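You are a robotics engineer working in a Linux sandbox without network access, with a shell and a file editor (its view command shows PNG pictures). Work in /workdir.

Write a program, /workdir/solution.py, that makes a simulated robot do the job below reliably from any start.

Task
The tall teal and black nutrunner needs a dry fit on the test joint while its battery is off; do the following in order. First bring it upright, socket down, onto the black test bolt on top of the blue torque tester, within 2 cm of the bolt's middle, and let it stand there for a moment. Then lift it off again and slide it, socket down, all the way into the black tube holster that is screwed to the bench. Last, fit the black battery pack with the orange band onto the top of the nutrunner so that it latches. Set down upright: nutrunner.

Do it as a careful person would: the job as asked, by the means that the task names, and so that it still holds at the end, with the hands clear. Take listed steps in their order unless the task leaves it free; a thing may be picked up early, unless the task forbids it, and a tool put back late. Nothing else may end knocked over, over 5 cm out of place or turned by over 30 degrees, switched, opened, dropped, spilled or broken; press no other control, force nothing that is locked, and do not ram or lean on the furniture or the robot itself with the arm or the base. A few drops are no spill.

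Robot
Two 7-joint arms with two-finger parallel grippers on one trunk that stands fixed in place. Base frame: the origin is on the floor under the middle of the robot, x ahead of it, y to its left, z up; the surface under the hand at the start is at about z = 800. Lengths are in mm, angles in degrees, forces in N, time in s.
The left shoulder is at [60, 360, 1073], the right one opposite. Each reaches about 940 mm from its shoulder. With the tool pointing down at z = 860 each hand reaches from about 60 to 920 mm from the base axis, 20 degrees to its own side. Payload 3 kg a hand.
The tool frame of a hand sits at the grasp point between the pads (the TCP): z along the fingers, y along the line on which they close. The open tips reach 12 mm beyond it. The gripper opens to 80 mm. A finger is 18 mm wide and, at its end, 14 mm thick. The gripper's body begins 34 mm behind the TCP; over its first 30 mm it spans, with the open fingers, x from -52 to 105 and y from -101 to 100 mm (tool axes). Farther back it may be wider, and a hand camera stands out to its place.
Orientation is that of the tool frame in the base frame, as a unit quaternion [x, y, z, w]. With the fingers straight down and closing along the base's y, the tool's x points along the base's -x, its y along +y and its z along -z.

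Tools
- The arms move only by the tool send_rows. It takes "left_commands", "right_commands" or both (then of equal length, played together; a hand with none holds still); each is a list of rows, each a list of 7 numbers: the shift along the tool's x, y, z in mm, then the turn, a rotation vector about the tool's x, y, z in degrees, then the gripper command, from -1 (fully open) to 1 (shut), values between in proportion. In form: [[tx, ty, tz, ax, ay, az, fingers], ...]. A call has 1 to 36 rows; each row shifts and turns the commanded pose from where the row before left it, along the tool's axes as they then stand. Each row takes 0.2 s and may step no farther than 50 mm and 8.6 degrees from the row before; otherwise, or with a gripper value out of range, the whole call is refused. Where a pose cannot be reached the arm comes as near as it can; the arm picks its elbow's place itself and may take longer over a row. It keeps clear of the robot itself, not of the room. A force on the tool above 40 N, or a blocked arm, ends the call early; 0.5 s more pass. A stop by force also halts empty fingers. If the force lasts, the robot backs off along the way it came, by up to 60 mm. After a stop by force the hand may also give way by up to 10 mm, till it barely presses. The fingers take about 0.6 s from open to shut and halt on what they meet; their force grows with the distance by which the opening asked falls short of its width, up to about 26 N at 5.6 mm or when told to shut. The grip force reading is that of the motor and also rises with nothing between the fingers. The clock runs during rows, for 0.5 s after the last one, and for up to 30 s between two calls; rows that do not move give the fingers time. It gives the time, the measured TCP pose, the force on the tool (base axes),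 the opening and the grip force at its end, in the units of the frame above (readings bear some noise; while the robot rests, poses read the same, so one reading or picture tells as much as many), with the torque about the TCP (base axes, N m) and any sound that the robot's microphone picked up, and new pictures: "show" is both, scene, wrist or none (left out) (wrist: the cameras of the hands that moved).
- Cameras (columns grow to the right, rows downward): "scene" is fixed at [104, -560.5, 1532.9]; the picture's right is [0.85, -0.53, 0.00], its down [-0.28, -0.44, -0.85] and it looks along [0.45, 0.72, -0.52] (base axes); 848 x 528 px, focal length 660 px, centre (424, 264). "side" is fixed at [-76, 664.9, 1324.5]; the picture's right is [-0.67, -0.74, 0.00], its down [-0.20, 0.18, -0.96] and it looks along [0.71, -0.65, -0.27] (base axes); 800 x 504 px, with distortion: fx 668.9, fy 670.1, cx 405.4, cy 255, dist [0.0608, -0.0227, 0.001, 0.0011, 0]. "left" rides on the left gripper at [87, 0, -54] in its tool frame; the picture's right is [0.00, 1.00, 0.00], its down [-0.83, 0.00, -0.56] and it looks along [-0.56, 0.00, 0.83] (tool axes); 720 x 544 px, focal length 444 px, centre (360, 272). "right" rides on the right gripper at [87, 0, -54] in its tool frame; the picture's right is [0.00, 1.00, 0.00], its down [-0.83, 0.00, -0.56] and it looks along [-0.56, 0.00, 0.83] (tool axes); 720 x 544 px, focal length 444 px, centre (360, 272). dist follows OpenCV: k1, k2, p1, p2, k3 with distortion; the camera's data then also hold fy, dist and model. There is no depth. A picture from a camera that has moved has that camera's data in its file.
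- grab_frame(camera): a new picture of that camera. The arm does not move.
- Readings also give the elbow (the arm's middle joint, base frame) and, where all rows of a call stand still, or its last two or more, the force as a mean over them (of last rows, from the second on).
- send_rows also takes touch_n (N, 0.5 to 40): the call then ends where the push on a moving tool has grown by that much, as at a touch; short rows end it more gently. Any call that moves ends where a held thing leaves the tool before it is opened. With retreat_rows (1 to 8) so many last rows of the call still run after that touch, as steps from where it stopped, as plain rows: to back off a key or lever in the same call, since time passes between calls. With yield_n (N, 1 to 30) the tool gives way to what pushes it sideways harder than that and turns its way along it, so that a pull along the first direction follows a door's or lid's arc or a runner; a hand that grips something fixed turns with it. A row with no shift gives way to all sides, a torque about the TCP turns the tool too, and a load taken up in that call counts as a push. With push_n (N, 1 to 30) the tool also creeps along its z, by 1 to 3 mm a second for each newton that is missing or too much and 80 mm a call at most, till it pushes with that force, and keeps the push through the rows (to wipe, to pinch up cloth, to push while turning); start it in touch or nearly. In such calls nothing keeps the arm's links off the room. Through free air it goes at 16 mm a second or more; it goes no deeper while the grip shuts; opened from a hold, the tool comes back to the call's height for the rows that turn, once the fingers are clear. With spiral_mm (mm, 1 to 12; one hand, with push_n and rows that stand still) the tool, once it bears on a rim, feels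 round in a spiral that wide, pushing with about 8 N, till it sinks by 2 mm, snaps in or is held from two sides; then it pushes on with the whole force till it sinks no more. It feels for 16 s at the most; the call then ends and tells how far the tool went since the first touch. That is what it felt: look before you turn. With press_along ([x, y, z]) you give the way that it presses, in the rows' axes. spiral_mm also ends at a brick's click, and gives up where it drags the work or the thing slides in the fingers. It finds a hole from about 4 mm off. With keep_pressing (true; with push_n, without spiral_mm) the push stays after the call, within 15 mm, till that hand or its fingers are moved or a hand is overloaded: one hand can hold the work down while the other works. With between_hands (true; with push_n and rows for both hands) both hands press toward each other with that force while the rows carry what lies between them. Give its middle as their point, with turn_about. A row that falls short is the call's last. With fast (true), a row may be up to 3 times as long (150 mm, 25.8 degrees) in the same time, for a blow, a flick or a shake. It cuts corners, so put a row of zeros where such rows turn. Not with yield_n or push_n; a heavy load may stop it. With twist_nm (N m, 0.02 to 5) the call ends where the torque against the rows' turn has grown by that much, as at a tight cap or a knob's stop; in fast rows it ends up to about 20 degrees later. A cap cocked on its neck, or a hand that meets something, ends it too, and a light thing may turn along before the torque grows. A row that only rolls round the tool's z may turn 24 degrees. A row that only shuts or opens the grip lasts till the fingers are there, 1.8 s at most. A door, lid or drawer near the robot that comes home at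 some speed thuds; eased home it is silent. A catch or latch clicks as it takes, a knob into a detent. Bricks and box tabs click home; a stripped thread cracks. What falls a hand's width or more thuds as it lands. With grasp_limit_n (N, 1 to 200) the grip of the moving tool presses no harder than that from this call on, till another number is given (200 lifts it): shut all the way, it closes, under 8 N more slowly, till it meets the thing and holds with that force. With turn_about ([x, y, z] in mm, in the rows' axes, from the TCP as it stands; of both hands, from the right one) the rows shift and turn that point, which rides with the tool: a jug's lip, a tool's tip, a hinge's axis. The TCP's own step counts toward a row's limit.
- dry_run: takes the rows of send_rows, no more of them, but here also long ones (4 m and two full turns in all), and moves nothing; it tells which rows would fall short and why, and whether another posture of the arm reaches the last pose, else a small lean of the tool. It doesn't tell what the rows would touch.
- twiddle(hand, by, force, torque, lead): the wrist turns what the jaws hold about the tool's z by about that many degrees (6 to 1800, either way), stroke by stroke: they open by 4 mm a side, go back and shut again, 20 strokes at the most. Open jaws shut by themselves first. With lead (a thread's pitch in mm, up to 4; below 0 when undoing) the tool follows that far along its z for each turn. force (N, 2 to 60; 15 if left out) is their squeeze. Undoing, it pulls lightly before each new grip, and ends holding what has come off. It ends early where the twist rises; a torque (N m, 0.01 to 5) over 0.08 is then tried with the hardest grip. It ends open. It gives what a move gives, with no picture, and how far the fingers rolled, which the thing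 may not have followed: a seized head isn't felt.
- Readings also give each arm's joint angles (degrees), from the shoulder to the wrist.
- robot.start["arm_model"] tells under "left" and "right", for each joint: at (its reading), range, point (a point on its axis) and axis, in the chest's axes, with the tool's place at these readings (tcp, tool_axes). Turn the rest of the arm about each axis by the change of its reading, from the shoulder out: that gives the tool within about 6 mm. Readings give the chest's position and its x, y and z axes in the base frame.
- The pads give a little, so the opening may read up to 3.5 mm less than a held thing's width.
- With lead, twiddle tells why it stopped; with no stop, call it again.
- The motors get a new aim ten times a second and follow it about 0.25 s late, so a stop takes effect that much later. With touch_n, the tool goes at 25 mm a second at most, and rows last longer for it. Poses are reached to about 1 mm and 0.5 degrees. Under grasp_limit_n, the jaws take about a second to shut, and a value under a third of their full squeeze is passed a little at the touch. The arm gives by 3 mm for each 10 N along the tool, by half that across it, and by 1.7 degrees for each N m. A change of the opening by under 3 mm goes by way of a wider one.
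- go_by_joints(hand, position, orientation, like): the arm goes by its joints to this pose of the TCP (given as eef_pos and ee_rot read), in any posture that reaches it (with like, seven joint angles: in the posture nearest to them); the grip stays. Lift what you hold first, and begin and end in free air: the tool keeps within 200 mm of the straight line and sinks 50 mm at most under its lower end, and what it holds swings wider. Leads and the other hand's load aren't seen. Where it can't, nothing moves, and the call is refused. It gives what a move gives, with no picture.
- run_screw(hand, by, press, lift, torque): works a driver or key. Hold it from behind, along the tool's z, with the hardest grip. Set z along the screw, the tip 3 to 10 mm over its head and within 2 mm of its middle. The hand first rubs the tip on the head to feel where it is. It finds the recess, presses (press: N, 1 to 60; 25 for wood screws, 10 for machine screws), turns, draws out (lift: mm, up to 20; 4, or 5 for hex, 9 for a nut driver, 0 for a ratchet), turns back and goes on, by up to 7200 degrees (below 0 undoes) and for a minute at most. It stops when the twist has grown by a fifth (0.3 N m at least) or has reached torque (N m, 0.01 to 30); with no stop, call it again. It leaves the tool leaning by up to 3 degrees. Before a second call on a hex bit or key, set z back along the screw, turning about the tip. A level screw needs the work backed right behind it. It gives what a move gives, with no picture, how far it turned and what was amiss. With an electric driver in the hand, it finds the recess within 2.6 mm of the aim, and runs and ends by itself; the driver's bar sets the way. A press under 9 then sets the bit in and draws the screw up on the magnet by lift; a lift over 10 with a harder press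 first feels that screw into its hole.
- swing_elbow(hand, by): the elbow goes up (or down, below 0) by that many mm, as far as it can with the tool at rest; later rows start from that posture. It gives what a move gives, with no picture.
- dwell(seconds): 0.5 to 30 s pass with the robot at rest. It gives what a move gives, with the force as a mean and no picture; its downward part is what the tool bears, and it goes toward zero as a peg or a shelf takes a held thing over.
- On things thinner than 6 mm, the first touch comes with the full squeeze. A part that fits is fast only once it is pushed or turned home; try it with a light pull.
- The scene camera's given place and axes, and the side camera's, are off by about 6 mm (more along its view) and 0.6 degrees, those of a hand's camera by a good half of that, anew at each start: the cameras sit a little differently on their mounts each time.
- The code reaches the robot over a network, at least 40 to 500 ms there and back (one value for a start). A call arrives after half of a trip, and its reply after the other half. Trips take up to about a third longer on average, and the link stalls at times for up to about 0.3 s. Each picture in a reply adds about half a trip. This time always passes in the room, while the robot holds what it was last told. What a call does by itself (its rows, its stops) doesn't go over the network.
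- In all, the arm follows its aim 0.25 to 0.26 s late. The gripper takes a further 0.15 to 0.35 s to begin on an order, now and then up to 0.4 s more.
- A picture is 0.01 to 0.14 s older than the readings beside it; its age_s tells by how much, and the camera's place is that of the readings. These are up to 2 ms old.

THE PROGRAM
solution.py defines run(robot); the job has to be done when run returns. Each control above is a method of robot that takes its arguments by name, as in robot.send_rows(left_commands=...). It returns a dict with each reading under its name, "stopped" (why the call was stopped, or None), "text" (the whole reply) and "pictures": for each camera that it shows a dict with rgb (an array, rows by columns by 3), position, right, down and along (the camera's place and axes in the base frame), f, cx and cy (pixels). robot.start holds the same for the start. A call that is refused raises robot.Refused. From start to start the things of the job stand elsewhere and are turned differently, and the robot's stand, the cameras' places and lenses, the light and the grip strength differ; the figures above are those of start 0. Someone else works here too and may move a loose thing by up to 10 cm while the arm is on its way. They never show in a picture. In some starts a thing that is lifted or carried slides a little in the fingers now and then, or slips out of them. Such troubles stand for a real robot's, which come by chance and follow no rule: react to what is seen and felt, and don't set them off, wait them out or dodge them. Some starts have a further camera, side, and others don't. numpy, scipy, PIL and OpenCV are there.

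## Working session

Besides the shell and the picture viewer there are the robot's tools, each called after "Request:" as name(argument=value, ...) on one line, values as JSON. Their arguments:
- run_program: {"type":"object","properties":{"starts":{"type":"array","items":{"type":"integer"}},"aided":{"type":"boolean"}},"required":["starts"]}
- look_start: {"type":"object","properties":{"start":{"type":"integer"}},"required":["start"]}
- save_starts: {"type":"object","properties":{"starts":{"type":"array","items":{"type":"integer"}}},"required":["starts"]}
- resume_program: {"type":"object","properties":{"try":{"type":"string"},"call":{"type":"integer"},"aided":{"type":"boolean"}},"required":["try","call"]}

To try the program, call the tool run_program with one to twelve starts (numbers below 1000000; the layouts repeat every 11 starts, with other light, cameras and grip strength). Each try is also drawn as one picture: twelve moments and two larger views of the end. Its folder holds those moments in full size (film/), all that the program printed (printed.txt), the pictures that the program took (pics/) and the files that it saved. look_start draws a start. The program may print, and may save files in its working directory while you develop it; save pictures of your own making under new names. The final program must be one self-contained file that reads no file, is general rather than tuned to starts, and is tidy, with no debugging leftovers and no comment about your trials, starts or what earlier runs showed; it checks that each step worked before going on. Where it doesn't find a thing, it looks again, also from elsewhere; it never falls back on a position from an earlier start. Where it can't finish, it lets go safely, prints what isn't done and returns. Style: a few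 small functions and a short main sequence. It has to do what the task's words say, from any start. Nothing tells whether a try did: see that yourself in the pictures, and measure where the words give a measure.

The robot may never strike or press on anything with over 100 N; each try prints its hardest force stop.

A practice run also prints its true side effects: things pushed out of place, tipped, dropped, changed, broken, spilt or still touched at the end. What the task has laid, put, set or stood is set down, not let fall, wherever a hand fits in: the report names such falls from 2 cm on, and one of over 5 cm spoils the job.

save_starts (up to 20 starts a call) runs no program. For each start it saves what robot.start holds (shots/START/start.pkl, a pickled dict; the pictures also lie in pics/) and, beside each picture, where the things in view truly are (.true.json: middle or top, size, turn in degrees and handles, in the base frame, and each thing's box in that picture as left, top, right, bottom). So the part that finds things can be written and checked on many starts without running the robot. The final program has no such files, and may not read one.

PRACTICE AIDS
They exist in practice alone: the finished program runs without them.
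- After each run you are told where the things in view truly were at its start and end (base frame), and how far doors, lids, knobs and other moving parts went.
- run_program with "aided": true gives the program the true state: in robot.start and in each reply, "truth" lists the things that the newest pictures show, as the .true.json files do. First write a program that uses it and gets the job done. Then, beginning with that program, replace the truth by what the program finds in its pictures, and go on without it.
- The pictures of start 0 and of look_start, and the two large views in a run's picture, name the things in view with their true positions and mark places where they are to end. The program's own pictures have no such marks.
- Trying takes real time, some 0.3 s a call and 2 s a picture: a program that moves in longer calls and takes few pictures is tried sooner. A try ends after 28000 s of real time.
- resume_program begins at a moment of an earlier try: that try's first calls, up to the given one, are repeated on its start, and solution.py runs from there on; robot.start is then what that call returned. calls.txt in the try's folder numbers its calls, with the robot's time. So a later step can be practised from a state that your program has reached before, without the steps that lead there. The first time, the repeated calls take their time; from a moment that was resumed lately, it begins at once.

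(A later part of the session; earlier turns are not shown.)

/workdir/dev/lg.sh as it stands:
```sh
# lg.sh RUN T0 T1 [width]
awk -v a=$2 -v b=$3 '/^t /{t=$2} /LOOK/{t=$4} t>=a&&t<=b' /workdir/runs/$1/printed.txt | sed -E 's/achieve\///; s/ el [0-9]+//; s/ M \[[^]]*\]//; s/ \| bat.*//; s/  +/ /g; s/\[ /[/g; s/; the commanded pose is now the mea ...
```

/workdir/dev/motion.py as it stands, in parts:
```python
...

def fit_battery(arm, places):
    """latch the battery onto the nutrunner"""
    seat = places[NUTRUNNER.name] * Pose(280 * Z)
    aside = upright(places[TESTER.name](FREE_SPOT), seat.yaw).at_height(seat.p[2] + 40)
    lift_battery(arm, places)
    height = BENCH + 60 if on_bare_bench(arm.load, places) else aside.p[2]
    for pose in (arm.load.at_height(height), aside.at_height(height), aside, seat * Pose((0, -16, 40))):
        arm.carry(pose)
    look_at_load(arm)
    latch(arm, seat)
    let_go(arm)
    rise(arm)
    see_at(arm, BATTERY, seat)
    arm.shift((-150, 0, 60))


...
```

Request:
run_program(starts=[3,6,15,20,26,31,39,43,57,58,71,122], aided=true)

```text
start 3: the program ran to its end; ended at 359 s after 145 calls; force stops 0; side effects: none; picture: runs/064_start3/film.png
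truly, at the start (base frame, mm): cordless nutrunner middle [489.0, 30.0, 940.0], turned 113.0 degrees; torque tester middle [730.0, 75.0, 826.0], turned -90.0 degrees; tool holster top [770.0, 220.0, 812.0], turned -90.0 degrees; direction switch middle [483.0, 59.0, 1062.0], slid to 0.0 (shut 0.0, open 12.0); nutrunner trigger middle [464.0, 19.0, 1000.0], slid to -0.0 (shut 0.0, open 6.0); pallet switch middle [725.0, 405.0, 882.0], turned to 0.0 degrees (shut 0.0, open 90.0); slide switch middle [725.0, 495.0, 882.0], turned to 0.0 degrees (shut 0.0, open 90.0); emergency stop button middle [820.0, 390.0, 898.0], slid to 0.0 (shut 0.0, open 8.0)
truly, at the end (base frame, mm): cordless nutrunner middle [771.0, 221.0, 955.0], turned -23.0 degrees; torque tester middle [730.0, 75.0, 826.0], turned -90.0 degrees; tool holster top [770.0, 220.0, 812.0], turned -90.0 degrees; battery pack middle [771.0, 224.0, 1120.0], turned -23.0 degrees; direction switch middle [796.0, 206.0, 1077.0], slid to 0.2 (shut 0.0, open 12.0); nutrunner trigger middle [782.0, 247.0, 1014.0], slid to -0.0 (shut 0.0, open 6.0); left nest clamp middle [755.0, -319.0, 882.0], turned to 0.0 degrees (shut 0.0, open 100.0); seat pan middle [779.0, -560.0, 843.0], turned -90.0 degrees; pallet switch middle [725.0, 405.0, 882.0], turned to 0.0 degrees (shut 0.0, open 90.0); alignment pin middle [695.0, -250.0, 827.0], turned -70.0 degrees; emergency stop button middle [820.0, 390.0, 898.0], slid to 0.0 (shut 0.0, open 8.0); test bolt middle [750.0, 75.0, 856.0], turned to -0.0 degrees (shut 0.0, open 790.0); alignment pin middle [695.0, -215.0, 827.0], turned -90.0 degrees; right nest clamp middle [755.0, -801.0, 882.0], turned to 0.0 degrees (shut 0.0, open 100.0); slide switch middle [725.0,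 495.0, 882.0], turned to 0.0 degrees (shut 0.0, open 90.0)
truly, parts that move: direction switch slides from 0 (shut) to 12 (open) mm: 0 at the start, 0 to 0.2 on the way, 0.2 at the end; nutrunner trigger slides from 0 (shut) to 6 (open) mm: -0 at the start, -0 to -0 on the way, -0 at the end; pallet switch turns from 0 (shut) to 90 (open) degrees: 0 at the start, 0 to 0 on the way, 0 at the end; slide switch turns from 0 (shut) to 90 (open) degrees: 0 at the start, 0 to 0 on the way, 0 at the end; emergency stop button slides from 0 (shut) to 8 (open) mm: 0 at the start, 0 to 0 on the way, 0 at the end; left nest clamp turns from 0 (shut) to 100 (open) degrees: 0 at the start, 0 to 0 on the way, 0 at the end; right nest clamp turns from 0 (shut) to 100 (open) degrees: 0 at the start, 0 to 0 on the way, 0 at the end; test bolt turns from 0 (shut) to 790 (open) degrees: 0 at the start, 0 to 0 on the way, -0 at the end
                                                                                                                                                                                                                                                                                                                                                                                                                                                                                                                                                                                                                                                                                                                                                                                                                                                                                                                                                                                                                                                                                                                                                                                                                                                                                                                                                                                                                                                                                                                        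                                                                                                                                                                                                                                                                                                                                                                                                                                                                                                                                                                                                                                                                                                                                                                                                                                                                                                                                                                                                                                                                   RETURNED

start 6: the program ran to its end; ended at 465 s after 169 calls; force stops 0; side effects: none; picture: runs/064_start6/film.png
truly, at the start (base frame, mm): cordless nutrunner middle [490.0, -26.0, 940.0], turned 139.0 degrees; torque tester middle [680.0, 25.0, 826.0], turned -90.0 degrees; tool holster top [720.0, 170.0, 812.0], turned -90.0 degrees; direction switch middle [471.0, -2.0, 1062.0], slid to 0.0 (shut 0.0, open 12.0); nutrunner trigger middle [472.0, -47.0, 1000.0], slid to -0.0 (shut 0.0, open 6.0); pallet switch middle [675.0, 355.0, 882.0], turned to 0.0 degrees (shut 0.0, open 90.0); test bolt middle [700.0, 25.0, 856.0], turned to 0.0 degrees (shut 0.0, open 790.0)
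truly, at the end (base frame, mm): cordless nutrunner middle [721.0, 171.0, 954.0], turned -28.0 degrees; torque tester middle [680.0, 25.0, 826.0], turned -90.0 degrees; tool holster top [720.0, 170.0, 812.0], turned -90.0 degrees; battery pack middle [722.0, 173.0, 1120.0], turned -28.0 degrees; direction switch middle [745.0, 153.0, 1076.0], slid to 0.0 (shut 0.0, open 12.0); nutrunner trigger middle [734.0, 196.0, 1014.0], slid to -0.0 (shut 0.0, open 6.0); left nest clamp middle [705.0, -370.0, 882.0], turned to 0.0 degrees (shut 0.0, open 100.0); seat pan middle [729.0, -610.0, 843.0], turned -90.0 degrees; alignment pin middle [645.0, -300.0, 827.0], turned -70.0 degrees; alignment pin middle [645.0, -265.0, 827.0], turned -90.0 degrees; pallet switch middle [675.0, 355.0, 882.0], turned to 0.0 degrees (shut 0.0, open 90.0); emergency stop button middle [770.0, 340.0, 898.0], slid to 0.0 (shut 0.0, open 8.0); test bolt middle [700.0, 25.0, 856.0], turned to 0.0 degrees (shut 0.0, open 790.0); flange bolt middle [645.0, -185.0, 826.0], turned -44.0 degrees; flange bolt middle [680.0, -185.0, 826.0], turned 25.0 degrees
truly, parts that move: direction switch slides from 0 (shut) to 12 (open) mm: 0 at the start, 0 to 0 on the way, 0 at the end; nutrunner trigger slides from 0 (shut) to 6 (open) mm: -0 at the start, -0 to -0 on the way, -0 at the end; pallet switch turns from 0 (shut) to 90 (open) degrees: 0 at the start, 0 to 0 on the way, 0 at the end; test bolt turns from 0 (shut) to 790 (open) degrees: 0 at the start, 0 to 0 on the way, 0 at the end; left nest clamp turns from 0 (shut) to 100 (open) degrees: 0 at the start, 0 to 0 on the way, 0 at the end; emergency stop button slides from 0 (shut) to 8 (open) mm: 0 at the start, 0 to 0 on the way, 0 at the end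; scanner trigger slides from 0 (shut) to 4 (open) mm: -0 at the start, -0 to -0 on the way, -0 at the end; slide switch turns from 0 (shut) to 90 (open) degrees: 0 at the start, 0 to 0 on the way, 0 at the end
                                                                                                                                                                                                                                                                                                                                                                                                                                                                                                                                                                                                                                                                                                                                                                                                                                                                                                                                                                                                                                                                                                                                                                                                                                                                                                                                                                                                                                                                                                                                                                                                                                                                                                                                                                                                                                                                                                                                                                                                                                                                                                                                                                                                                                                                             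                                                                                                                                                                                                                                                                                                              RETURNED

start 15: the program ran to its end; ended at 515 s after 196 calls; force stops 0; side effects: none; picture: runs/064_start15/film.png
truly, at the start (base frame, mm): cordless nutrunner middle [399.0, 296.0, 940.0], turned -179.0 degrees; torque tester middle [680.0, 125.0, 826.0], turned -90.0 degrees; tool holster top [720.0, 270.0, 812.0], turned -90.0 degrees; direction switch middle [369.0, 301.0, 1062.0], slid to 0.0 (shut 0.0, open 12.0); nutrunner trigger middle [399.0, 269.0, 1000.0], slid to -0.0 (shut 0.0, open 6.0); flange bolt middle [645.0, -40.0, 826.0], turned -67.0 degrees; flange bolt middle [645.0, -85.0, 826.0], turned -44.0 degrees; flange bolt middle [645.0, 5.0, 826.0], turned -90.0 degrees; battery pack middle [480.0, -100.0, 826.0], turned -90.0 degrees; flange bolt middle [680.0, -40.0, 826.0], turned 2.0 degrees; flange bolt middle [680.0, -85.0, 826.0], turned 25.0 degrees; flange bolt middle [680.0, 5.0, 826.0], turned -21.0 degrees
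truly, at the end (base frame, mm): cordless nutrunner middle [721.0, 271.0, 955.0], turned -21.0 degrees; torque tester middle [680.0, 125.0, 826.0], turned -90.0 degrees; tool holster top [720.0, 270.0, 812.0], turned -90.0 degrees; battery pack middle [723.0, 272.0, 1121.0], turned -21.0 degrees; direction switch middle [748.0, 256.0, 1077.0], slid to 0.0 (shut 0.0, open 12.0); nutrunner trigger middle [732.0, 296.0, 1015.0], slid to -0.0 (shut 0.0, open 6.0); seat pan middle [729.0, -510.0, 843.0], turned -90.0 degrees; left nest clamp middle [705.0, -270.0, 882.0], turned to 0.0 degrees (shut 0.0, open 100.0); right nest clamp middle [705.0, -751.0, 882.0], turned to 0.0 degrees (shut 0.0, open 100.0); pallet switch middle [675.0, 455.0, 882.0], turned to 0.0 degrees (shut 0.0, open 90.0); emergency stop button middle [770.0, 440.0, 898.0], slid to 0.0 (shut 0.0, open 8.0); test bolt middle [700.0, 125.0, 856.0], turned to -0.0 degrees (shut 0.0, open 790.0); alignment pin middle [645.0, -200.0, 827.0], turned -70.0 degrees
truly, parts that move: direction switch slides from 0 (shut) to 12 (open) mm: 0 at the start, 0 to 0.1 on the way, 0 at the end; nutrunner trigger slides from 0 (shut) to 6 (open) mm: -0 at the start, -0 to -0 on the way, -0 at the end; left nest clamp turns from 0 (shut) to 100 (open) degrees: 0 at the start, 0 to 0 on the way, 0 at the end; right nest clamp turns from 0 (shut) to 100 (open) degrees: 0 at the start, 0 to 0 on the way, 0 at the end; test bolt turns from 0 (shut) to 790 (open) degrees: 0 at the start, 0 to 0 on the way, -0 at the end; pallet switch turns from 0 (shut) to 90 (open) degrees: 0 at the start, 0 to 0 on the way, 0 at the end; emergency stop button slides from 0 (shut) to 8 (open) mm: 0 at the start, 0 to 0 on the way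, 0 at the end; scanner trigger slides from 0 (shut) to 4 (open) mm: -0 at the start, -0 to -0 on the way, -0 at the end
                                                                                                                                                                                                                                                                                                                                                                                                                                                                                                                                                                                                                                                                                                                                                                                                                                                                                                                                                                                                                                                                                                                                                                                                                                                                                                                                                                                                                                                                                                                                                                                                                                                                                                                                                                                                                                                                                                                                                                                                                                                                                                                                                                                                                                                                                                                                                                       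                                                                                                                                                                                                                    RETURNED

start 20: the program ran to its end; ended at 713 s after 240 calls; force stops 0; side effects: none; picture: runs/064_start20/film.png
truly, at the start (base frame, mm): cordless nutrunner middle [543.0, 344.0, 940.0], turned -151.0 degrees; torque tester middle [730.0, 125.0, 826.0], turned -90.0 degrees; tool holster top [770.0, 270.0, 812.0], turned -90.0 degrees; direction switch middle [514.0, 335.0, 1062.0], slid to 0.0 (shut 0.0, open 12.0); nutrunner trigger middle [556.0, 320.0, 1000.0], slid to -0.0 (shut 0.0, open 6.0)
truly, at the end (base frame, mm): cordless nutrunner middle [771.0, 271.0, 955.0], turned -23.0 degrees; torque tester middle [730.0, 125.0, 826.0], turned -90.0 degrees; tool holster top [770.0, 270.0, 812.0], turned -90.0 degrees; battery pack middle [771.0, 274.0, 1121.0], turned -23.0 degrees; direction switch middle [796.0, 256.0, 1077.0], slid to 0.0 (shut 0.0, open 12.0); nutrunner trigger middle [781.0, 297.0, 1014.0], slid to -0.0 (shut 0.0, open 6.0); seat pan middle [779.0, -510.0, 843.0], turned -90.0 degrees; left nest clamp middle [755.0, -269.0, 882.0], turned to 0.0 degrees (shut 0.0, open 100.0); pallet switch middle [725.0, 455.0, 882.0], turned to 0.0 degrees (shut 0.0, open 90.0); right nest clamp middle [755.0, -751.0, 882.0], turned to 0.0 degrees (shut 0.0, open 100.0); emergency stop button middle [820.0, 440.0, 898.0], slid to 0.0 (shut 0.0, open 8.0); test bolt middle [750.0, 125.0, 856.0], turned to 0.0 degrees (shut 0.0, open 790.0); alignment pin middle [695.0, -200.0, 827.0], turned -70.0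 degrees
truly, parts that move: direction switch slides from 0 (shut) to 12 (open) mm: 0 at the start, 0 to 0.3 on the way, 0 at the end; nutrunner trigger slides from 0 (shut) to 6 (open) mm: -0 at the start, -0 to -0 on the way, -0 at the end; left nest clamp turns from 0 (shut) to 100 (open) degrees: 0 at the start, 0 to 0 on the way, 0 at the end; right nest clamp turns from 0 (shut) to 100 (open) degrees: 0 at the start, 0 to 0 on the way, 0 at the end; test bolt turns from 0 (shut) to 790 (open) degrees: 0 at the start, 0 to 0 on the way, 0 at the end; pallet switch turns from 0 (shut) to 90 (open) degrees: 0 at the start, 0 to 0 on the way, 0 at the end; emergency stop button slides from 0 (shut) to 8 (open) mm: 0 at the start, 0 to 0 on the way, 0 at the end; scanner trigger slides from 0 (shut) to 4 (open) mm: -0 at the start, -0 to -0 on the way, -0 at the end
                                                                                                                                                                                                                                                                                                                                                                                                                                                                                                                                                                                                                                                                                                                                                                                                                                                                                                                                                                                                                                                                                                                                                                                                                                                                                                                                                                                                                                                                                                                                                                            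                                                                                                                                                                                                                                                                                                                                                                                                                                                                                                                                                                                                                                                                                                                                                                                                                                                                                                                                                                                                               RETURNED

start 26: the program ran to its end; ended at 475 s after 202 calls; force stops 1, the hardest at 40 N; side effects: none; picture: runs/064_start26/film.png
truly, at the start (base frame, mm): cordless nutrunner middle [399.0, 296.0, 940.0], turned -179.0 degrees; torque tester middle [680.0, 125.0, 826.0], turned -90.0 degrees; tool holster top [720.0, 270.0, 812.0], turned -90.0 degrees; direction switch middle [369.0, 302.0, 1062.0], slid to 0.0 (shut 0.0, open 12.0); nutrunner trigger middle [399.0, 269.0, 1000.0], slid to -0.0 (shut 0.0, open 6.0); pallet switch middle [675.0, 455.0, 882.0], turned to 0.0 degrees (shut 0.0, open 90.0); slide switch middle [675.0, 545.0, 882.0], turned to 0.0 degrees (shut 0.0, open 90.0); emergency stop button middle [770.0, 440.0, 898.0], slid to 0.0 (shut 0.0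, open 8.0)
truly, at the end (base frame, mm): cordless nutrunner middle [721.0, 271.0, 955.0], turned -22.0 degrees; torque tester middle [680.0, 125.0, 826.0], turned -90.0 degrees; tool holster top [720.0, 270.0, 812.0], turned -90.0 degrees; battery pack middle [722.0, 274.0, 1121.0], turned -22.0 degrees; direction switch middle [746.0, 256.0, 1077.0], slid to 0.1 (shut 0.0, open 12.0); nutrunner trigger middle [731.0, 297.0, 1014.0], slid to -0.0 (shut 0.0, open 6.0); seat pan middle [729.0, -510.0, 843.0], turned -90.0 degrees; left nest clamp middle [705.0, -269.0, 882.0], turned to 0.0 degrees (shut 0.0, open 100.0); right nest clamp middle [705.0, -751.0, 882.0], turned to 0.0 degrees (shut 0.0, open 100.0); pallet switch middle [675.0, 455.0, 882.0], turned to 0.0 degrees (shut 0.0, open 90.0); emergency stop button middle [770.0, 440.0, 898.0], slid to 0.0 (shut 0.0, open 8.0); test bolt middle [700.0, 125.0, 856.0], turned to 0.0 degrees (shut 0.0, open 790.0); alignment pin middle [645.0, -200.0, 827.0], turned -70.0 degrees
truly, parts that move: direction switch slides from 0 (shut) to 12 (open) mm: 0 at the start, 0 to 0.1 on the way, 0.1 at the end; nutrunner trigger slides from 0 (shut) to 6 (open) mm: -0 at the start, -0 to -0 on the way, -0 at the end; pallet switch turns from 0 (shut) to 90 (open) degrees: 0 at the start, 0 to 0 on the way, 0 at the end; slide switch turns from 0 (shut) to 90 (open) degrees: 0 at the start, 0 to 0 on the way, 0 at the end; emergency stop button slides from 0 (shut) to 8 (open) mm: 0 at the start, 0 to 0 on the way, 0 at the end; left nest clamp turns from 0 (shut) to 100 (open) degrees: 0 at the start, 0 to 0 on the way, 0 at the end; right nest clamp turns from 0 (shut) to 100 (open) degrees: 0 at the start, 0 to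 0 on the way, 0 at the end; test bolt turns from 0 (shut) to 790 (open) degrees: 0 at the start, 0 to 0 on the way, 0 at the end
                                                                                                                                                                                                                                                                                                                                                                                                                                                                                                                                                                                                                                                                                                                                                                                                                                                                                                                                                                                                                                                                                                                                                                                                                                                                                                                                                                                                                                                                                                                                                                                                                                                                                                                                                                                                                                                                                                                                                                                                                                                                                                                                                                                                                                                                                                                                                              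                                                                                                                                                                                                                             RETURNED

start 31: the program ran to its end; ended at 1543 s after 520 calls; force stops 0; side effects: none; picture: runs/064_start31/film.png
truly, at the start (base frame, mm): cordless nutrunner middle [543.0, 344.0, 940.0], turned -151.0 degrees; torque tester middle [730.0, 125.0, 826.0], turned -90.0 degrees; tool holster top [770.0, 270.0, 812.0], turned -90.0 degrees; direction switch middle [514.0, 335.0, 1062.0], slid to 0.0 (shut 0.0, open 12.0); nutrunner trigger middle [556.0, 320.0, 1000.0], slid to -0.0 (shut 0.0, open 6.0); battery pack middle [530.0, -100.0, 826.0], turned -90.0 degrees
truly, at the end (base frame, mm): cordless nutrunner middle [770.0, 271.0, 954.0], turned -23.0 degrees; torque tester middle [730.0, 125.0, 826.0], turned -90.0 degrees; tool holster top [770.0, 270.0, 812.0], turned -90.0 degrees; battery pack middle [771.0, 274.0, 1120.0], turned -23.0 degrees; direction switch middle [796.0, 256.0, 1076.0], slid to 0.0 (shut 0.0, open 12.0); nutrunner trigger middle [781.0, 297.0, 1014.0], slid to -0.0 (shut 0.0, open 6.0); seat pan middle [779.0, -510.0, 843.0], turned -90.0 degrees; left nest clamp middle [755.0, -269.0, 882.0], turned to 0.0 degrees (shut 0.0, open 100.0); pallet switch middle [725.0, 455.0, 882.0], turned to 0.0 degrees (shut 0.0, open 90.0); right nest clamp middle [755.0, -751.0, 882.0], turned to 0.0 degrees (shut 0.0, open 100.0); emergency stop button middle [820.0, 440.0, 898.0], slid to 0.0 (shut 0.0, open 8.0); test bolt middle [750.0, 125.0, 856.0], turned to 0.0 degrees (shut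 0.0, open 790.0); alignment pin middle [695.0, -200.0, 827.0], turned -70.0 degrees
truly, parts that move: direction switch slides from 0 (shut) to 12 (open) mm: 0 at the start, 0 to 0.1 on the way, 0 at the end; nutrunner trigger slides from 0 (shut) to 6 (open) mm: -0 at the start, -0 to -0 on the way, -0 at the end; left nest clamp turns from 0 (shut) to 100 (open) degrees: 0 at the start, 0 to 0 on the way, 0 at the end; right nest clamp turns from 0 (shut) to 100 (open) degrees: 0 at the start, 0 to 0 on the way, 0 at the end; test bolt turns from 0 (shut) to 790 (open) degrees: 0 at the start, 0 to 0 on the way, 0 at the end; pallet switch turns from 0 (shut) to 90 (open) degrees: 0 at the start, 0 to 0 on the way, 0 at the end; emergency stop button slides from 0 (shut) to 8 (open) mm: 0 at the start, 0 to 0 on the way, 0 at the end; scanner trigger slides from 0 (shut) to 4 (open) mm: -0 at the start, -0 to -0 on the way, -0 at the end
                                                                                                                                                                                                                                                                                                                                                                                                                                                                                                                                                                                                                                                                                                                                                                                                                                                                                                                                                                                                                                                                                                                                                                                                                                                                                                                                                                                                                                                                                                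                                                                                                                                                                                                                                                                                                                                                                                                                                                                                                                                                                                                                                                                                                                                                                                                                                                                                                                                                                                                                                                                                           RETURNED

start 39: the program ran to its end; ended at 519 s after 195 calls; force stops 0; side effects: none; picture: runs/064_start39/film.png
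truly, at the start (base frame, mm): cordless nutrunner middle [490.0, -26.0, 940.0], turned 139.0 degrees; torque tester middle [680.0, 25.0, 826.0], turned -90.0 degrees; tool holster top [720.0, 170.0, 812.0], turned -90.0 degrees; direction switch middle [471.0, -2.0, 1062.0], slid to 0.0 (shut 0.0, open 12.0); nutrunner trigger middle [472.0, -47.0, 1000.0], slid to -0.0 (shut 0.0, open 6.0); battery pack middle [480.0, -200.0, 826.0], turned -90.0 degrees; pallet switch middle [675.0, 355.0, 882.0], turned to 0.0 degrees (shut 0.0, open 90.0); emergency stop button middle [770.0, 340.0, 898.0], slid to 0.0 (shut 0.0, open 8.0); flange bolt middle [645.0, -185.0, 826.0], turned -44.0 degrees; flange bolt middle [645.0, -140.0, 826.0], turned -67.0 degrees; left nest clamp middle [705.0, -370.0, 882.0], turned to 0.0 degrees (shut 0.0, open 100.0); flange bolt middle [680.0, -185.0, 826.0], turned 25.0 degrees; alignment pin middle [645.0, -265.0, 827.0], turned -90.0 degrees; flange bolt middle [645.0, -95.0, 826.0], turned -90.0 degrees; flange bolt middle [680.0, -140.0, 826.0], turned 2.0 degrees; alignment pin middle [645.0, -300.0, 827.0], turned -70.0 degrees
truly, at the end (base frame, mm): cordless nutrunner middle [720.0, 171.0, 956.0], turned -24.0 degrees; torque tester middle [680.0, 25.0, 826.0], turned -90.0 degrees; tool holster top [720.0, 170.0, 812.0], turned -90.0 degrees; battery pack middle [719.0, 173.0, 1122.0], turned -23.0 degrees; direction switch middle [744.0, 155.0, 1078.0], slid to 0.1 (shut 0.0, open 12.0); nutrunner trigger middle [731.0, 197.0, 1015.0], slid to -0.0 (shut 0.0, open 6.0); left nest clamp middle [705.0, -370.0, 882.0], turned to 0.0 degrees (shut 0.0, open 100.0); seat pan middle [729.0, -610.0, 843.0], turned -90.0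 degrees; alignment pin middle [645.0, -300.0, 827.0], turned -70.0 degrees; alignment pin middle [645.0, -265.0, 827.0], turned -90.0 degrees; pallet switch middle [675.0, 355.0, 882.0], turned to 0.0 degrees (shut 0.0, open 90.0); emergency stop button middle [770.0, 340.0, 898.0], slid to 0.0 (shut 0.0, open 8.0); test bolt middle [700.0, 25.0, 856.0], turned to 0.2 degrees (shut 0.0, open 790.0); flange bolt middle [645.0, -185.0, 826.0], turned -44.0 degrees; flange bolt middle [680.0, -185.0, 826.0], turned 25.0 degrees
truly, parts that move: direction switch slides from 0 (shut) to 12 (open) mm: 0 at the start, 0 to 0.2 on the way, 0.1 at the end; nutrunner trigger slides from 0 (shut) to 6 (open) mm: -0 at the start, -0 to -0 on the way, -0 at the end; pallet switch turns from 0 (shut) to 90 (open) degrees: 0 at the start, 0 to 0 on the way, 0 at the end; emergency stop button slides from 0 (shut) to 8 (open) mm: 0 at the start, 0 to 0 on the way, 0 at the end; left nest clamp turns from 0 (shut) to 100 (open) degrees: 0 at the start, 0 to 0 on the way, 0 at the end; slide switch turns from 0 (shut) to 90 (open) degrees: 0 at the start, 0 to 0 on the way, 0 at the end; test bolt turns from 0 (shut) to 790 (open) degrees: 0 at the start, 0 to 0.2 on the way, 0.2 at the end; scanner trigger slides from 0 (shut) to 4 (open) mm: -0 at the start, -0 to -0 on the way, -0 at the end
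                                                                                                                                                                                                                                                                                                                                                                                                                                                                                                                                                                                                                                                                                                                                                                                                                                                                                                                                                                                                                                                                                                                                                                                                                                                                                                                                                                                                                                                                                                                                                                                                                                                                                                                                                                                                                                                                                                                                                                                                                                                                                                                                                                                                                                                                                                                                                                                                                                                                                                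                                                                                           RETURNED

start 43: the program ran to its end; ended at 664 s after 249 calls; force stops 1, the hardest at 40 N; side effects: none; picture: runs/064_start43/film.png
truly, at the start (base frame, mm): cordless nutrunner middle [586.0, 94.0, 940.0], turned -107.0 degrees; torque tester middle [680.0, 75.0, 826.0], turned -90.0 degrees; tool holster top [720.0, 220.0, 812.0], turned -90.0 degrees; nutrunner trigger middle [612.0, 86.0, 1000.0], slid to -0.0 (shut 0.0, open 6.0); battery pack middle [480.0, -150.0, 826.0], turned -90.0 degrees; flange bolt middle [645.0, -135.0, 826.0], turned -44.0 degrees; flange bolt middle [645.0, -90.0, 826.0], turned -67.0 degrees; left nest clamp middle [705.0, -319.0, 882.0], turned to 0.0 degrees (shut 0.0, open 100.0); flange bolt middle [680.0, -135.0, 826.0], turned 25.0 degrees; flange bolt middle [645.0, -45.0, 826.0], turned -90.0 degrees; pallet switch middle [675.0, 405.0, 882.0], turned to 0.0 degrees (shut 0.0, open 90.0); flange bolt middle [680.0, -90.0, 826.0], turned 2.0 degrees; alignment pin middle [645.0, -215.0, 827.0], turned -90.0 degrees; alignment pin middle [645.0, -250.0, 827.0], turned -70.0 degrees; flange bolt middle [680.0, -45.0, 826.0], turned -21.0 degrees; bolt tray middle [680.0, -90.0, 818.0], turned -90.0 degrees
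truly, at the end (base frame, mm): cordless nutrunner middle [721.0, 220.0, 955.0], turned -23.0 degrees; torque tester middle [680.0, 75.0, 826.0], turned -90.0 degrees; tool holster top [720.0, 220.0, 812.0], turned -90.0 degrees; battery pack middle [724.0, 220.0, 1121.0], turned -23.0 degrees; direction switch middle [748.0, 203.0, 1077.0], slid to 0.2 (shut 0.0, open 12.0); nutrunner trigger middle [733.0, 245.0, 1015.0], slid to -0.0 (shut 0.0, open 6.0); left nest clamp middle [705.0, -319.0, 882.0], turned to 0.0 degrees (shut 0.0, open 100.0); seat pan middle [729.0, -560.0, 843.0], turned -90.0 degrees; alignment pin middle [645.0, -250.0, 827.0], turned -70.0 degrees; pallet switch middle [675.0, 405.0, 882.0], turned to 0.0 degrees (shut 0.0, open 90.0); alignment pin middle [645.0, -215.0, 827.0], turned -90.0 degrees; emergency stop button middle [770.0, 390.0, 898.0], slid to 0.0 (shut 0.0, open 8.0); test bolt middle [700.0, 75.0, 856.0], turned to -0.0 degrees (shut 0.0, open 790.0); right nest clamp middle [705.0, -801.0, 882.0], turned to 0.0 degrees (shut 0.0, open 100.0)
truly, parts that move: nutrunner trigger slides from 0 (shut) to 6 (open) mm: -0 at the start, -0 to -0 on the way, -0 at the end; left nest clamp turns from 0 (shut) to 100 (open) degrees: 0 at the start, 0 to 0 on the way, 0 at the end; pallet switch turns from 0 (shut) to 90 (open) degrees: 0 at the start, 0 to 0 on the way, 0 at the end; right nest clamp turns from 0 (shut) to 100 (open) degrees: 0 at the start, 0 to 0 on the way, 0 at the end; direction switch slides from 0 (shut) to 12 (open) mm: 0 at the start, 0 to 0.2 on the way, 0.2 at the end; test bolt turns from 0 (shut) to 790 (open) degrees: 0 at the start, 0 to 0 on the way, -0 at the end; emergency stop button slides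 from 0 (shut) to 8 (open) mm: 0 at the start, 0 to 0 on the way, 0 at the end; scanner trigger slides from 0 (shut) to 4 (open) mm: -0 at the start, -0 to -0 on the way, -0 at the end
                                                                                                                                                                                                                                                                                                                                                                                                                                                                                                                                                                                                                                                                                                                                                                                                                                                                                                                                                                                                                                                                                                                                                                                                                                                                                                                                                                                                                                                                                                                                                                                                                                                                                                                                                                                                                                                                                                                                                                                                                                                                                                                                                                                                                                                                                                       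                                                                                                                                                                                                                                                                                    RETURNED

start 57: the program ran to its end; ended at 412 s after 177 calls; force stops 0; side effects: none; picture: runs/064_start57/film.png
truly, at the start (base frame, mm): cordless nutrunner middle [357.0, 190.0, 940.0], turned 133.0 degrees; torque tester middle [630.0, 75.0, 826.0], turned -90.0 degrees; tool holster top [670.0, 220.0, 812.0], turned -90.0 degrees; direction switch middle [341.0, 216.0, 1062.0], slid to 0.0 (shut 0.0, open 12.0); pallet switch middle [625.0, 405.0, 882.0], turned to 0.0 degrees (shut 0.0, open 90.0); slide switch middle [625.0, 495.0, 882.0], turned to 0.0 degrees (shut 0.0, open 90.0); emergency stop button middle [720.0, 390.0, 898.0], slid to 0.0 (shut 0.0, open 8.0); clamp switch middle [625.0, 585.0, 882.0], turned to 0.0 degrees (shut 0.0, open 90.0); reset button middle [715.0, 495.0, 876.0], slid to -0.0 (shut 0.0, open 4.0); nutrunner trigger middle [337.0, 172.0, 1000.0], slid to -0.0 (shut 0.0, open 6.0); feeder switch middle [715.0, 585.0, 882.0], turned to 0.0 degrees (shut 0.0, open 90.0); main switch middle [625.0, 675.0, 882.0], turned to 90.0 degrees (shut 0.0, open 90.0)
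truly, at the end (base frame, mm): cordless nutrunner middle [671.0, 221.0, 955.0], turned -21.0 degrees; torque tester middle [630.0, 75.0, 826.0], turned -90.0 degrees; tool holster top [670.0, 220.0, 812.0], turned -90.0 degrees; battery pack middle [672.0, 223.0, 1121.0], turned -21.0 degrees; direction switch middle [697.0, 207.0, 1077.0], slid to 0.2 (shut 0.0, open 12.0); nutrunner trigger middle [681.0, 247.0, 1015.0], slid to -0.0 (shut 0.0, open 6.0); left nest clamp middle [655.0, -320.0, 882.0], turned to 0.0 degrees (shut 0.0, open 100.0); seat pan middle [679.0, -560.0, 843.0], turned -90.0 degrees; alignment pin middle [595.0, -250.0, 827.0], turned -70.0 degrees; pallet switch middle [625.0, 405.0, 882.0], turned to 0.0 degrees (shut 0.0, open 90.0); alignment pin middle [595.0, -215.0, 827.0], turned -90.0 degrees; emergency stop button middle [720.0, 390.0, 898.0], slid to 0.0 (shut 0.0, open 8.0); test bolt middle [650.0, 75.0, 856.0], turned to 1.0 degrees (shut 0.0, open 790.0)
truly, parts that move: direction switch slides from 0 (shut) to 12 (open) mm: 0 at the start, 0 to 0.2 on the way, 0.2 at the end; pallet switch turns from 0 (shut) to 90 (open) degrees: 0 at the start, 0 to 0 on the way, 0 at the end; slide switch turns from 0 (shut) to 90 (open) degrees: 0 at the start, 0 to 0 on the way, 0 at the end; emergency stop button slides from 0 (shut) to 8 (open) mm: 0 at the start, 0 to 0 on the way, 0 at the end; clamp switch turns from 0 (shut) to 90 (open) degrees: 0 at the start, 0 to 0 on the way, 0 at the end; reset button slides from 0 (shut) to 4 (open) mm: -0 at the start, -0 to -0 on the way, -0 at the end; nutrunner trigger slides from 0 (shut) to 6 (open) mm: -0 at the start, -0 to -0 on the way, -0 at the end; feeder switch turns from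 0 (shut) to 90 (open) degrees: 0 at the start, 0 to 0 on the way, 0 at the end
                                                                                                                                                                                                                                                                                                                                                                                                                                                                                                                                                                                                                                                                                                                                                                                                                                                                                                                                                                                                                                                                                                                                                                                                                                                                                                                                                                                                                                                                                                                                                                                                                                                                                                                                                                                                                                                                                                                                                                                                                                                                                                                                                                                                                                                                                                                                                                                                                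                                                                                                                                                                           RETURNED

start 58: the program ran to its end; ended at 517 s after 191 calls; force stops 0; side effects: none; picture: runs/064_start58/film.png
truly, at the start (base frame, mm): cordless nutrunner middle [489.0, 30.0, 940.0], turned 113.0 degrees; torque tester middle [730.0, 75.0, 826.0], turned -90.0 degrees; tool holster top [770.0, 220.0, 812.0], turned -90.0 degrees; direction switch middle [483.0, 59.0, 1062.0], slid to 0.0 (shut 0.0, open 12.0); nutrunner trigger middle [464.0, 19.0, 1000.0], slid to -0.0 (shut 0.0, open 6.0); battery pack middle [530.0, -150.0, 826.0], turned -90.0 degrees
truly, at the end (base frame, mm): cordless nutrunner middle [770.0, 221.0, 956.0], turned -26.0 degrees; torque tester middle [730.0, 75.0, 826.0], turned -90.0 degrees; tool holster top [770.0, 220.0, 812.0], turned -90.0 degrees; battery pack middle [769.0, 223.0, 1122.0], turned -26.0 degrees; direction switch middle [793.0, 205.0, 1078.0], slid to 0.2 (shut 0.0, open 12.0); nutrunner trigger middle [781.0, 246.0, 1015.0], slid to -0.0 (shut 0.0, open 6.0); left nest clamp middle [755.0, -319.0, 882.0], turned to 0.0 degrees (shut 0.0, open 100.0); seat pan middle [779.0, -560.0, 843.0], turned -90.0 degrees; pallet switch middle [725.0, 405.0, 882.0], turned to 0.0 degrees (shut 0.0, open 90.0); alignment pin middle [695.0, -250.0, 827.0], turned -70.0 degrees; emergency stop button middle [820.0, 390.0, 898.0], slid to 0.0 (shut 0.0, open 8.0); test bolt middle [750.0, 75.0, 856.0], turned to -0.0 degrees (shut 0.0, open 790.0); alignment pin middle [695.0, -215.0, 827.0], turned -90.0 degrees
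truly, parts that move: direction switch slides from 0 (shut) to 12 (open) mm: 0 at the start, 0 to 0.2 on the way, 0.2 at the end; nutrunner trigger slides from 0 (shut) to 6 (open) mm: -0 at the start, -0 to -0 on the way, -0 at the end; left nest clamp turns from 0 (shut) to 100 (open) degrees: 0 at the start, 0 to 0 on the way, 0 at the end; test bolt turns from 0 (shut) to 790 (open) degrees: 0 at the start, 0 to 0 on the way, -0 at the end; pallet switch turns from 0 (shut) to 90 (open) degrees: 0 at the start, 0 to 0 on the way, 0 at the end; emergency stop button slides from 0 (shut) to 8 (open) mm: 0 at the start, 0 to 0 on the way, 0 at the end; scanner trigger slides from 0 (shut) to 4 (open) mm: -0 at the start, -0 to -0 on the way, -0 at the end; slide switch turns from 0 (shut) to 90 (open) degrees: 0 at the start, 0 to 0 on the way, 0 at the end
                                                                                                                                                                                                                                                                                                                                                                                                                                                                                                                                                                                                                                                                                                                                                                                                                                                                                                                                                                                                                                                                                                                                                                                                                                                                                                                                                                                                                                                                                                                                                                                       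                                                                                                                                                                                                                                                                                                                                                                                                                                                                                                                                                                                                                                                                                                                                                                                                                                                                                                                                                                                                    RETURNED

start 71: the program ran to its end; ended at 534 s after 202 calls; force stops 0; side effects: none; picture: runs/064_start71/film.png
truly, at the start (base frame, mm): cordless nutrunner middle [582.0, 83.0, 940.0], turned 170.0 degrees; torque tester middle [730.0, 125.0, 826.0], turned -90.0 degrees; tool holster top [770.0, 270.0, 812.0], turned -90.0 degrees; direction switch middle [554.0, 94.0, 1062.0], slid to 0.0 (shut 0.0, open 12.0); nutrunner trigger middle [577.0, 56.0, 1000.0], slid to -0.0 (shut 0.0, open 6.0); pallet switch middle [725.0, 455.0, 882.0], turned to 0.0 degrees (shut 0.0, open 90.0)
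truly, at the end (base frame, mm): cordless nutrunner middle [771.0, 271.0, 954.0], turned -22.0 degrees; torque tester middle [730.0, 125.0, 826.0], turned -90.0 degrees; tool holster top [770.0, 270.0, 812.0], turned -90.0 degrees; battery pack middle [772.0, 272.0, 1120.0], turned -22.0 degrees; direction switch middle [797.0, 256.0, 1076.0], slid to 0.4 (shut 0.0, open 12.0); nutrunner trigger middle [782.0, 296.0, 1013.0], slid to -0.0 (shut 0.0, open 6.0); seat pan middle [779.0, -510.0, 843.0], turned -90.0 degrees; left nest clamp middle [755.0, -270.0, 882.0], turned to 0.0 degrees (shut 0.0, open 100.0); pallet switch middle [725.0, 455.0, 882.0], turned to 0.0 degrees (shut 0.0, open 90.0); right nest clamp middle [755.0, -751.0, 882.0], turned to 0.0 degrees (shut 0.0, open 100.0); test bolt middle [750.0, 125.0, 856.0], turned to 0.1 degrees (shut 0.0, open 790.0); emergency stop button middle [820.0, 440.0, 898.0], slid to 0.0 (shut 0.0, open 8.0); alignment pin middle [695.0, -200.0, 827.0], turned -70.0 degrees
truly, parts that move: direction switch slides from 0 (shut) to 12 (open) mm: 0 at the start, 0 to 0.4 on the way, 0.4 at the end; nutrunner trigger slides from 0 (shut) to 6 (open) mm: -0 at the start, -0 to -0 on the way, -0 at the end; pallet switch turns from 0 (shut) to 90 (open) degrees: 0 at the start, 0 to 0 on the way, 0 at the end; left nest clamp turns from 0 (shut) to 100 (open) degrees: 0 at the start, 0 to 0 on the way, 0 at the end; right nest clamp turns from 0 (shut) to 100 (open) degrees: 0 at the start, 0 to 0 on the way, 0 at the end; test bolt turns from 0 (shut) to 790 (open) degrees: 0 at the start, 0 to 0.1 on the way, 0.1 at the end; emergency stop button slides from 0 (shut) to 8 (open) mm: 0 at the start, 0 to 0 on the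 way, 0 at the end; scanner trigger slides from 0 (shut) to 4 (open) mm: -0 at the start, -0 to -0 on the way, -0 at the end
                                                                                                                                                                                                                                                                                                                                                                                                                                                                                                                                                                                                                                                                                                                                                                                                                                                                                                                                                                                                                                                                                                                                                                                                                                                                                                                                                                                                                                                                                                                                                                                                                                                                                                                                                                                                                                                                                                                                                                                                                                                                                                                                                                                                                                                                                                                                                                   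                                                                                                                                                                                                                        RETURNED

start 122: the program ran to its end; ended at 1800 s after 599 calls; force stops 0; side effects: battery tipped; picture: runs/064_start122/film.png
truly, at the start (base frame, mm): cordless nutrunner middle [606.0, 155.0, 940.0], turned -34.0 degrees; torque tester middle [680.0, 125.0, 826.0], turned -90.0 degrees; tool holster top [720.0, 270.0, 812.0], turned -90.0 degrees; direction switch middle [627.0, 134.0, 1062.0], slid to 0.0 (shut 0.0, open 12.0); nutrunner trigger middle [621.0, 177.0, 1000.0], slid to -0.0 (shut 0.0, open 6.0); pallet switch middle [675.0, 455.0, 882.0], turned to 0.0 degrees (shut 0.0, open 90.0); flange bolt middle [645.0, -85.0, 826.0], turned -44.0 degrees; flange bolt middle [645.0, -40.0, 826.0], turned -67.0 degrees; flange bolt middle [680.0, -85.0, 826.0], turned 25.0 degrees; flange bolt middle [680.0, -40.0, 826.0], turned 2.0 degrees; flange bolt middle [645.0, 5.0, 826.0], turned -90.0 degrees; left nest clamp middle [705.0, -270.0, 882.0], turned to 0.0 degrees (shut 0.0, open 100.0); flange bolt middle [680.0, 5.0, 826.0], turned -21.0 degrees; flange bolt middle [715.0, -40.0, 826.0], turned 71.0 degrees; flange bolt middle [715.0, 5.0, 826.0], turned 48.0 degrees; emergency stop button middle [770.0, 440.0, 898.0], slid to 0.0 (shut 0.0, open 8.0)
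truly, at the end (base frame, mm): cordless nutrunner middle [719.0, 269.0, 954.0], turned -21.0 degrees; torque tester middle [680.0, 125.0, 826.0], turned -90.0 degrees; tool holster top [720.0, 270.0, 812.0], turned -90.0 degrees; battery pack middle [515.0, 145.0, 831.0], turned 180.0 degrees; test bolt middle [700.0, 125.0, 856.0], turned to 0.0 degrees (shut 0.0, open 790.0); flange bolt middle [645.0, 5.0, 826.0], turned -90.0 degrees; nutrunner trigger middle [728.0, 294.0, 1014.0], slid to -0.0 (shut 0.0, open 6.0); flange bolt middle [680.0, 5.0, 826.0], turned -21.0 degrees; flange bolt middle [645.0, -40.0, 826.0], turned -67.0 degrees; flange bolt middle [715.0, 5.0, 826.0], turned 48.0 degrees; flange bolt middle [680.0, -40.0, 826.0], turned 2.0 degrees; bolt tray middle [680.0, -40.0, 818.0], turned -90.0 degrees; flange bolt middle [645.0, -85.0, 826.0], turned -44.0 degrees; flange bolt middle [715.0, -40.0, 826.0], turned 71.0 degrees; flange bolt middle [680.0, -85.0, 826.0], turned 25.0 degrees; scanner trigger middle [815.0, 102.0, 834.0], slid to -0.0 (shut 0.0, open 4.0)
truly, parts that move: direction switch slides from 0 (shut) to 12 (open) mm: 0 at the start, 0 to 0.2 on the way, 0.1 at the end; nutrunner trigger slides from 0 (shut) to 6 (open) mm: -0 at the start, -0 to -0 on the way, -0 at the end; pallet switch turns from 0 (shut) to 90 (open) degrees: 0 at the start, 0 to 0 on the way, 0 at the end; left nest clamp turns from 0 (shut) to 100 (open) degrees: 0 at the start, 0 to 0 on the way, 0 at the end; emergency stop button slides from 0 (shut) to 8 (open) mm: 0 at the start, 0 to 0 on the way, 0 at the end; right nest clamp turns from 0 (shut) to 100 (open) degrees: 0 at the start, 0 to 0 on the way, 0 at the end; slide switch turns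 from 0 (shut) to 90 (open) degrees: 0 at the start, 0 to 0 on the way, 0 at the end; test bolt turns from 0 (shut) to 790 (open) degrees: 0 at the start, 0 to 0 on the way, 0 at the end
                                                                                                                                                                                                                                                                                                                                                                                                                                                                                                                                                                                                                                                                                                                                                                                                                                                                                                                                                                                                                                                                                                                                                                                                                                                                                                                                                                                                                                                                                                                                                                                                                                                                                                                                                                                                                                                                                                                                                                                                                                                                                                                                                                                                                                                                                                     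                                                                                                                                                                                                                                                           CRASH SystemError('dev time limit')
```

```bash
cd /workdir; python dev/brief.py 064 1100 | sed 's/ slipped out of the left hand/ sl/g; s/fit_battery/fb/g'
```

```text
== 064_start3 RETURNED ['358.9'] hold62 p0 hold62 p-1 p0 hold50 SNAP
== 064_start6 RETURNED ['464.9'] hold61 p0 hold61 p-7 p0 hold49 SLIP fb/carry/move [338s #26] battery sl. hold49 SNAP
== 064_start15 RETURNED ['515.3'] hold62 p0 hold62 p-1 p43 p3 hold50 SLIP fb/carry/move [326s #28] battery sl. hold50 SLIP fb/carry/move [398s #34] battery sl. hold50 SNAP
== 064_start20 RETURNED ['712.4'] hold62 p5 p5 p-1 hold61 p-2 p0 hold49 SLIP fb/carry/move [361s #28] battery sl. hold49 SLIP fb/carry/move [445s #34] battery sl. hold50 SLIP fb/carry/move [517s #40] battery sl. hold50 SLIP fb/carry/move [591s #46] battery sl. hold49 SNAP
== 064_start26 RETURNED ['475.2'] hold62 [87s #7] Trouble: a move fell short (stopped in row 7 (ri down hold62 p6 p0 hold62 p0 p2 hold49 SNAP
== 064_start31 RETURNED ['1543.0'] hold62 p0 hold62 p-6 p-1 hold49 SLIP fb/carry/move [308s #26] battery sl. hold49 SLIP fb/lift_battery/pu [378s #30] battery sl. hold49 down touch529 hold51 SLIP fb/lift_battery/pu [584s #41] battery sl. touch642 hold51 down touch784 hold52 down touch926 hold51 down touch1065 hold52 SLIP fb/lift_battery/pu [1121s #69] battery sl. hold62 down hold61 SLIP fb/lift_battery/pu [1355s #83] battery sl. hold50 SLIP fb/carry/move [1424s #89] battery sl. hold49 SNAP
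== 064_start39 RETURNED ['518.4'] hold61 p-1 p0 hold61 p-1 p2 hold50 SLIP fb/carry/move [400s #29] battery sl. hold50 SNAP
== 064_start43 RETURNED ['664.0'] hold62 [105s #9] N sl. down hold62 p-1 hold61 p-2 p0 hold49 SLIP fb/carry/move [453s #35] battery sl. hold61 down hold50 SNAP
== 064_start57 RETURNED ['412.3'] hold62 p0 p0 hold62 p33 p0 p1 hold49 SNAP
== 064_start58 RETURNED ['517.3'] hold62 p0 hold61 p-1 p1 hold49 SLIP fb/carry/move [334s #26] battery sl. hold50 SLIP fb/carry/move [402s #32] battery sl. hold50 SNAP
== 064_start71 RETURNED ['533.7'] hold62 p6 p6 p0 hold61 p-1 p-1 hold49 SLIP fb/carry/move [337s #28] battery sl. hold50 SNAP
== 064_start122 CRASH SystemError('dev time limit') ['1800.2'] hold62 p0 hold62 p0 p-1 hold49 SLIP fb/lift_battery/pu [310s #26] battery sl. touch365 hold50 down touch506 hold51 SLIP fb/lift_battery/pu [561s #40] battery sl. touch618 hold51 down touch757 hold49 down touch896 hold50 SLIP fb/lift_battery/pu [950s #61] battery sl. touch1009 hold49 down touch1147 hold50 SLIP fb/lift_battery/pu [1200s #75] battery sl. touch1259 hold50 down touch1397 hold50 down touch1539 hold50 down touch1677 hold49 down [1766s #103] battery will not stand up.
```

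```bash
cd /workdir && sh dev/lg.sh 064_start122 400 1800 200 | grep "hold/wait\|STOP\|Trouble\|lookouts |\|OOR" | cut -c1-190 | sed 's/fit_battery\///; s/lift_battery\///; s/| cor \[[^|]*//' | head -70
```

```text
t 416.6 take_hold/reach_for/hold/wait [417.2 22.8 830. ] yaw -31 F [0.1 0. -0.2] gap 50.0 37.1 
t 428.9 shift/move/move [515. 144.3 830. ] yaw -90 F [-0.8 0. -3.1] gap 50.0 37.1 STOP ['stopped in row 15 (left hand): touch'] 
 LOOK 34 t 465.5 find/lookouts 
t 506.0 take_hold/reach_for/move [515.5 146.3 834.3] yaw -90 F [1. -0.2 -0.4] gap 79.8 0.1 STOP ['stopped in row 17 (left hand): touch'] 
t 558.5 take_hold/reach_for/hold/wait [516.1 145.4 831.3] yaw -0 F [-0.2 0.1 0.4] gap 51.9 37.2 
t 561.0 put_down/move [516.2 144.9 947.9] yaw -1 F [0.2 -1.4 -0.5] gap 0.0 28.3 STOP ['stopped in row 10 (left hand): the held thing left the tool'] 
Trouble: the battery slipped out of the left hand.
 LOOK 41 t 578.0 find/lookouts 
t 618.1 take_hold/reach_for/move [518.7 147. 834.3] yaw -91 F [0. 0.7 0.8] gap 79.5 0.0 STOP ['stopped in row 17 (left hand): touch'] 
t 670.8 take_hold/reach_for/hold/wait [517.6 145.4 830.3] yaw -2 F [-0.1 -0.2 0.1] gap 51.9 37.1 
t 682.1 shift/move/move [515.5 144.5 830.4] yaw -0 F [-0.3 -1. -3.4] gap 51.9 36.7 STOP ['stopped in row 15 (left hand): touch'] 
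 LOOK 48 t 717.2 find/lookouts 
t 757.2 take_hold/reach_for/move [516.2 145.4 834.7] yaw -90 F [0.1 0.7 -0.3] gap 80.3 0.1 STOP ['stopped in row 17 (left hand): touch'] 
t 807.9 take_hold/reach_for/hold/wait [516.5 144.6 829.7] yaw -90 F [0. 0.1 0.2] gap 49.7 37.4 
t 819.2 shift/move/move [515.9 144.3 829.8] yaw -90 F [0.6 -0.1 -2.7] gap 49.7 37.1 STOP ['stopped in row 15 (left hand): touch'] 
 LOOK 55 t 856.2 find/lookouts 
t 896.3 take_hold/reach_for/move [515.5 146.2 834.1] yaw -90 F [0.3 -0.1 -0.4] gap 79.9 0.1 STOP ['stopped in row 17 (left hand): touch'] 
t 947.0 take_hold/reach_for/hold/wait [516.5 144. 829.4] yaw -90 F [0. -0. -0.1] gap 50.1 37.1 
t 950.5 put_down/move [516.5 143.5 950.5] yaw -90 F [-0.4 -0.1 -0.3] gap 0.0 20.3 STOP ['heard: thud', 'stopped in row 11 (left hand): the held thing left the tool'] 
Trouble: the battery slipped out of the left hand.
 LOOK 62 t 968.7 find/lookouts 
t 1009.0 take_hold/reach_for/move [519.1 145.8 834.3] yaw -90 F [0.7 -0.6 0.1] gap 80.2 0.0 STOP ['stopped in row 17 (left hand): touch'] 
t 1059.5 take_hold/reach_for/hold/wait [519.3 143.5 830.3] yaw -90 F [0.2 -0.1 -0. ] gap 49.6 36.5 
t 1070.8 shift/move/move [515.5 144.8 830.1] yaw -90 F [0.9 -0.8 -2.1] gap 49.6 37.0 STOP ['stopped in row 15 (left hand): touch'] 
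 LOOK 69 t 1107.2 find/lookouts 
t 1147.2 take_hold/reach_for/move [514.5 147. 833.9] yaw -90 F [1.2 0.7 0. ] gap 80.0 0.0 STOP ['stopped in row 17 (left hand): touch'] 
t 1197.7 take_hold/reach_for/hold/wait [514.8 143.7 830.6] yaw -90 F [0. 0.3 0.1] gap 50.0 37.2 
t 1200.2 put_down/move [514.6 142.8 948. ] yaw -90 F [0.3 -0.4 -0.8] gap 0.0 28.4 STOP ['stopped in row 10 (left hand): the held thing left the tool'] 
Trouble: the battery slipped out of the left hand.
 LOOK 76 t 1218.7 find/lookouts 
t 1259.2 take_hold/reach_for/move [522.5 148.1 833.9] yaw -88 F [0.4 0.2 -0.2] gap 80.2 0.1 STOP ['stopped in row 17 (left hand): touch'] 
t 1309.9 take_hold/reach_for/hold/wait [523. 144.3 831.3] yaw -88 F [0. 0.2 0.2] gap 50.0 37.9 
t 1321.1 shift/move/move [516.2 143.7 831.5] yaw -90 F [-0.3 -0.6 -3.2] gap 50.0 37.0 STOP ['stopped in row 14 (left hand): touch'] 
 LOOK 83 t 1358.0 find/lookouts 
t 1397.9 take_hold/reach_for/move [516.7 146.4 834.2] yaw -90 F [0.8 -0.5 0.1] gap 79.7 0.0 STOP ['stopped in row 17 (left hand): touch'] 
t 1448.3 take_hold/reach_for/hold/wait [516.3 143.7 830. ] yaw -90 F [0.3 0. -0.1] gap 50.1 37.2 
t 1459.6 shift/move/move [514.5 144.4 830. ] yaw -90 F [0.1 -1. -1.9] gap 50.1 37.0 STOP ['stopped in row 15 (left hand): touch'] 
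 LOOK 90 t 1498.8 find/lookouts 
t 1539.1 take_hold/reach_for/move [515. 146. 834.3] yaw -90 F [-0.7 -0.6 -0.4] gap 80.1 0.0 STOP ['stopped in row 17 (left hand): touch'] 
t 1589.5 take_hold/reach_for/hold/wait [515.3 144.2 830.5] yaw -90 F [0.3 0.2 0.2] gap 50.0 37.0 
t 1600.9 shift/move/move [515.3 143.5 830.7] yaw -90 F [-0.1 -0.2 -1.9] gap 50.0 37.3 STOP ['stopped in row 15 (left hand): touch'] 
 LOOK 97 t 1637.0 find/lookouts 
t 1677.0 take_hold/reach_for/move [516.2 145.9 834.2] yaw -90 F [-0.4 0.3 0.1] gap 79.7 0.0 STOP ['stopped in row 17 (left hand): touch'] 
t 1727.5 take_hold/reach_for/hold/wait [516.3 143.2 830.6] yaw -90 F [0.1 -0.1 0. ] gap 49.7 37.2 
t 1737.8 shift/move/move [515.7 144.7 842.8] yaw -90 F [1. -0.3 -0.1] gap 51.5 0.1 STOP ['stopped in row 9 (left hand): touch'] 
Trouble: the battery will not stand up.
 LOOK 104 t 1775.7 find/lookouts 
```

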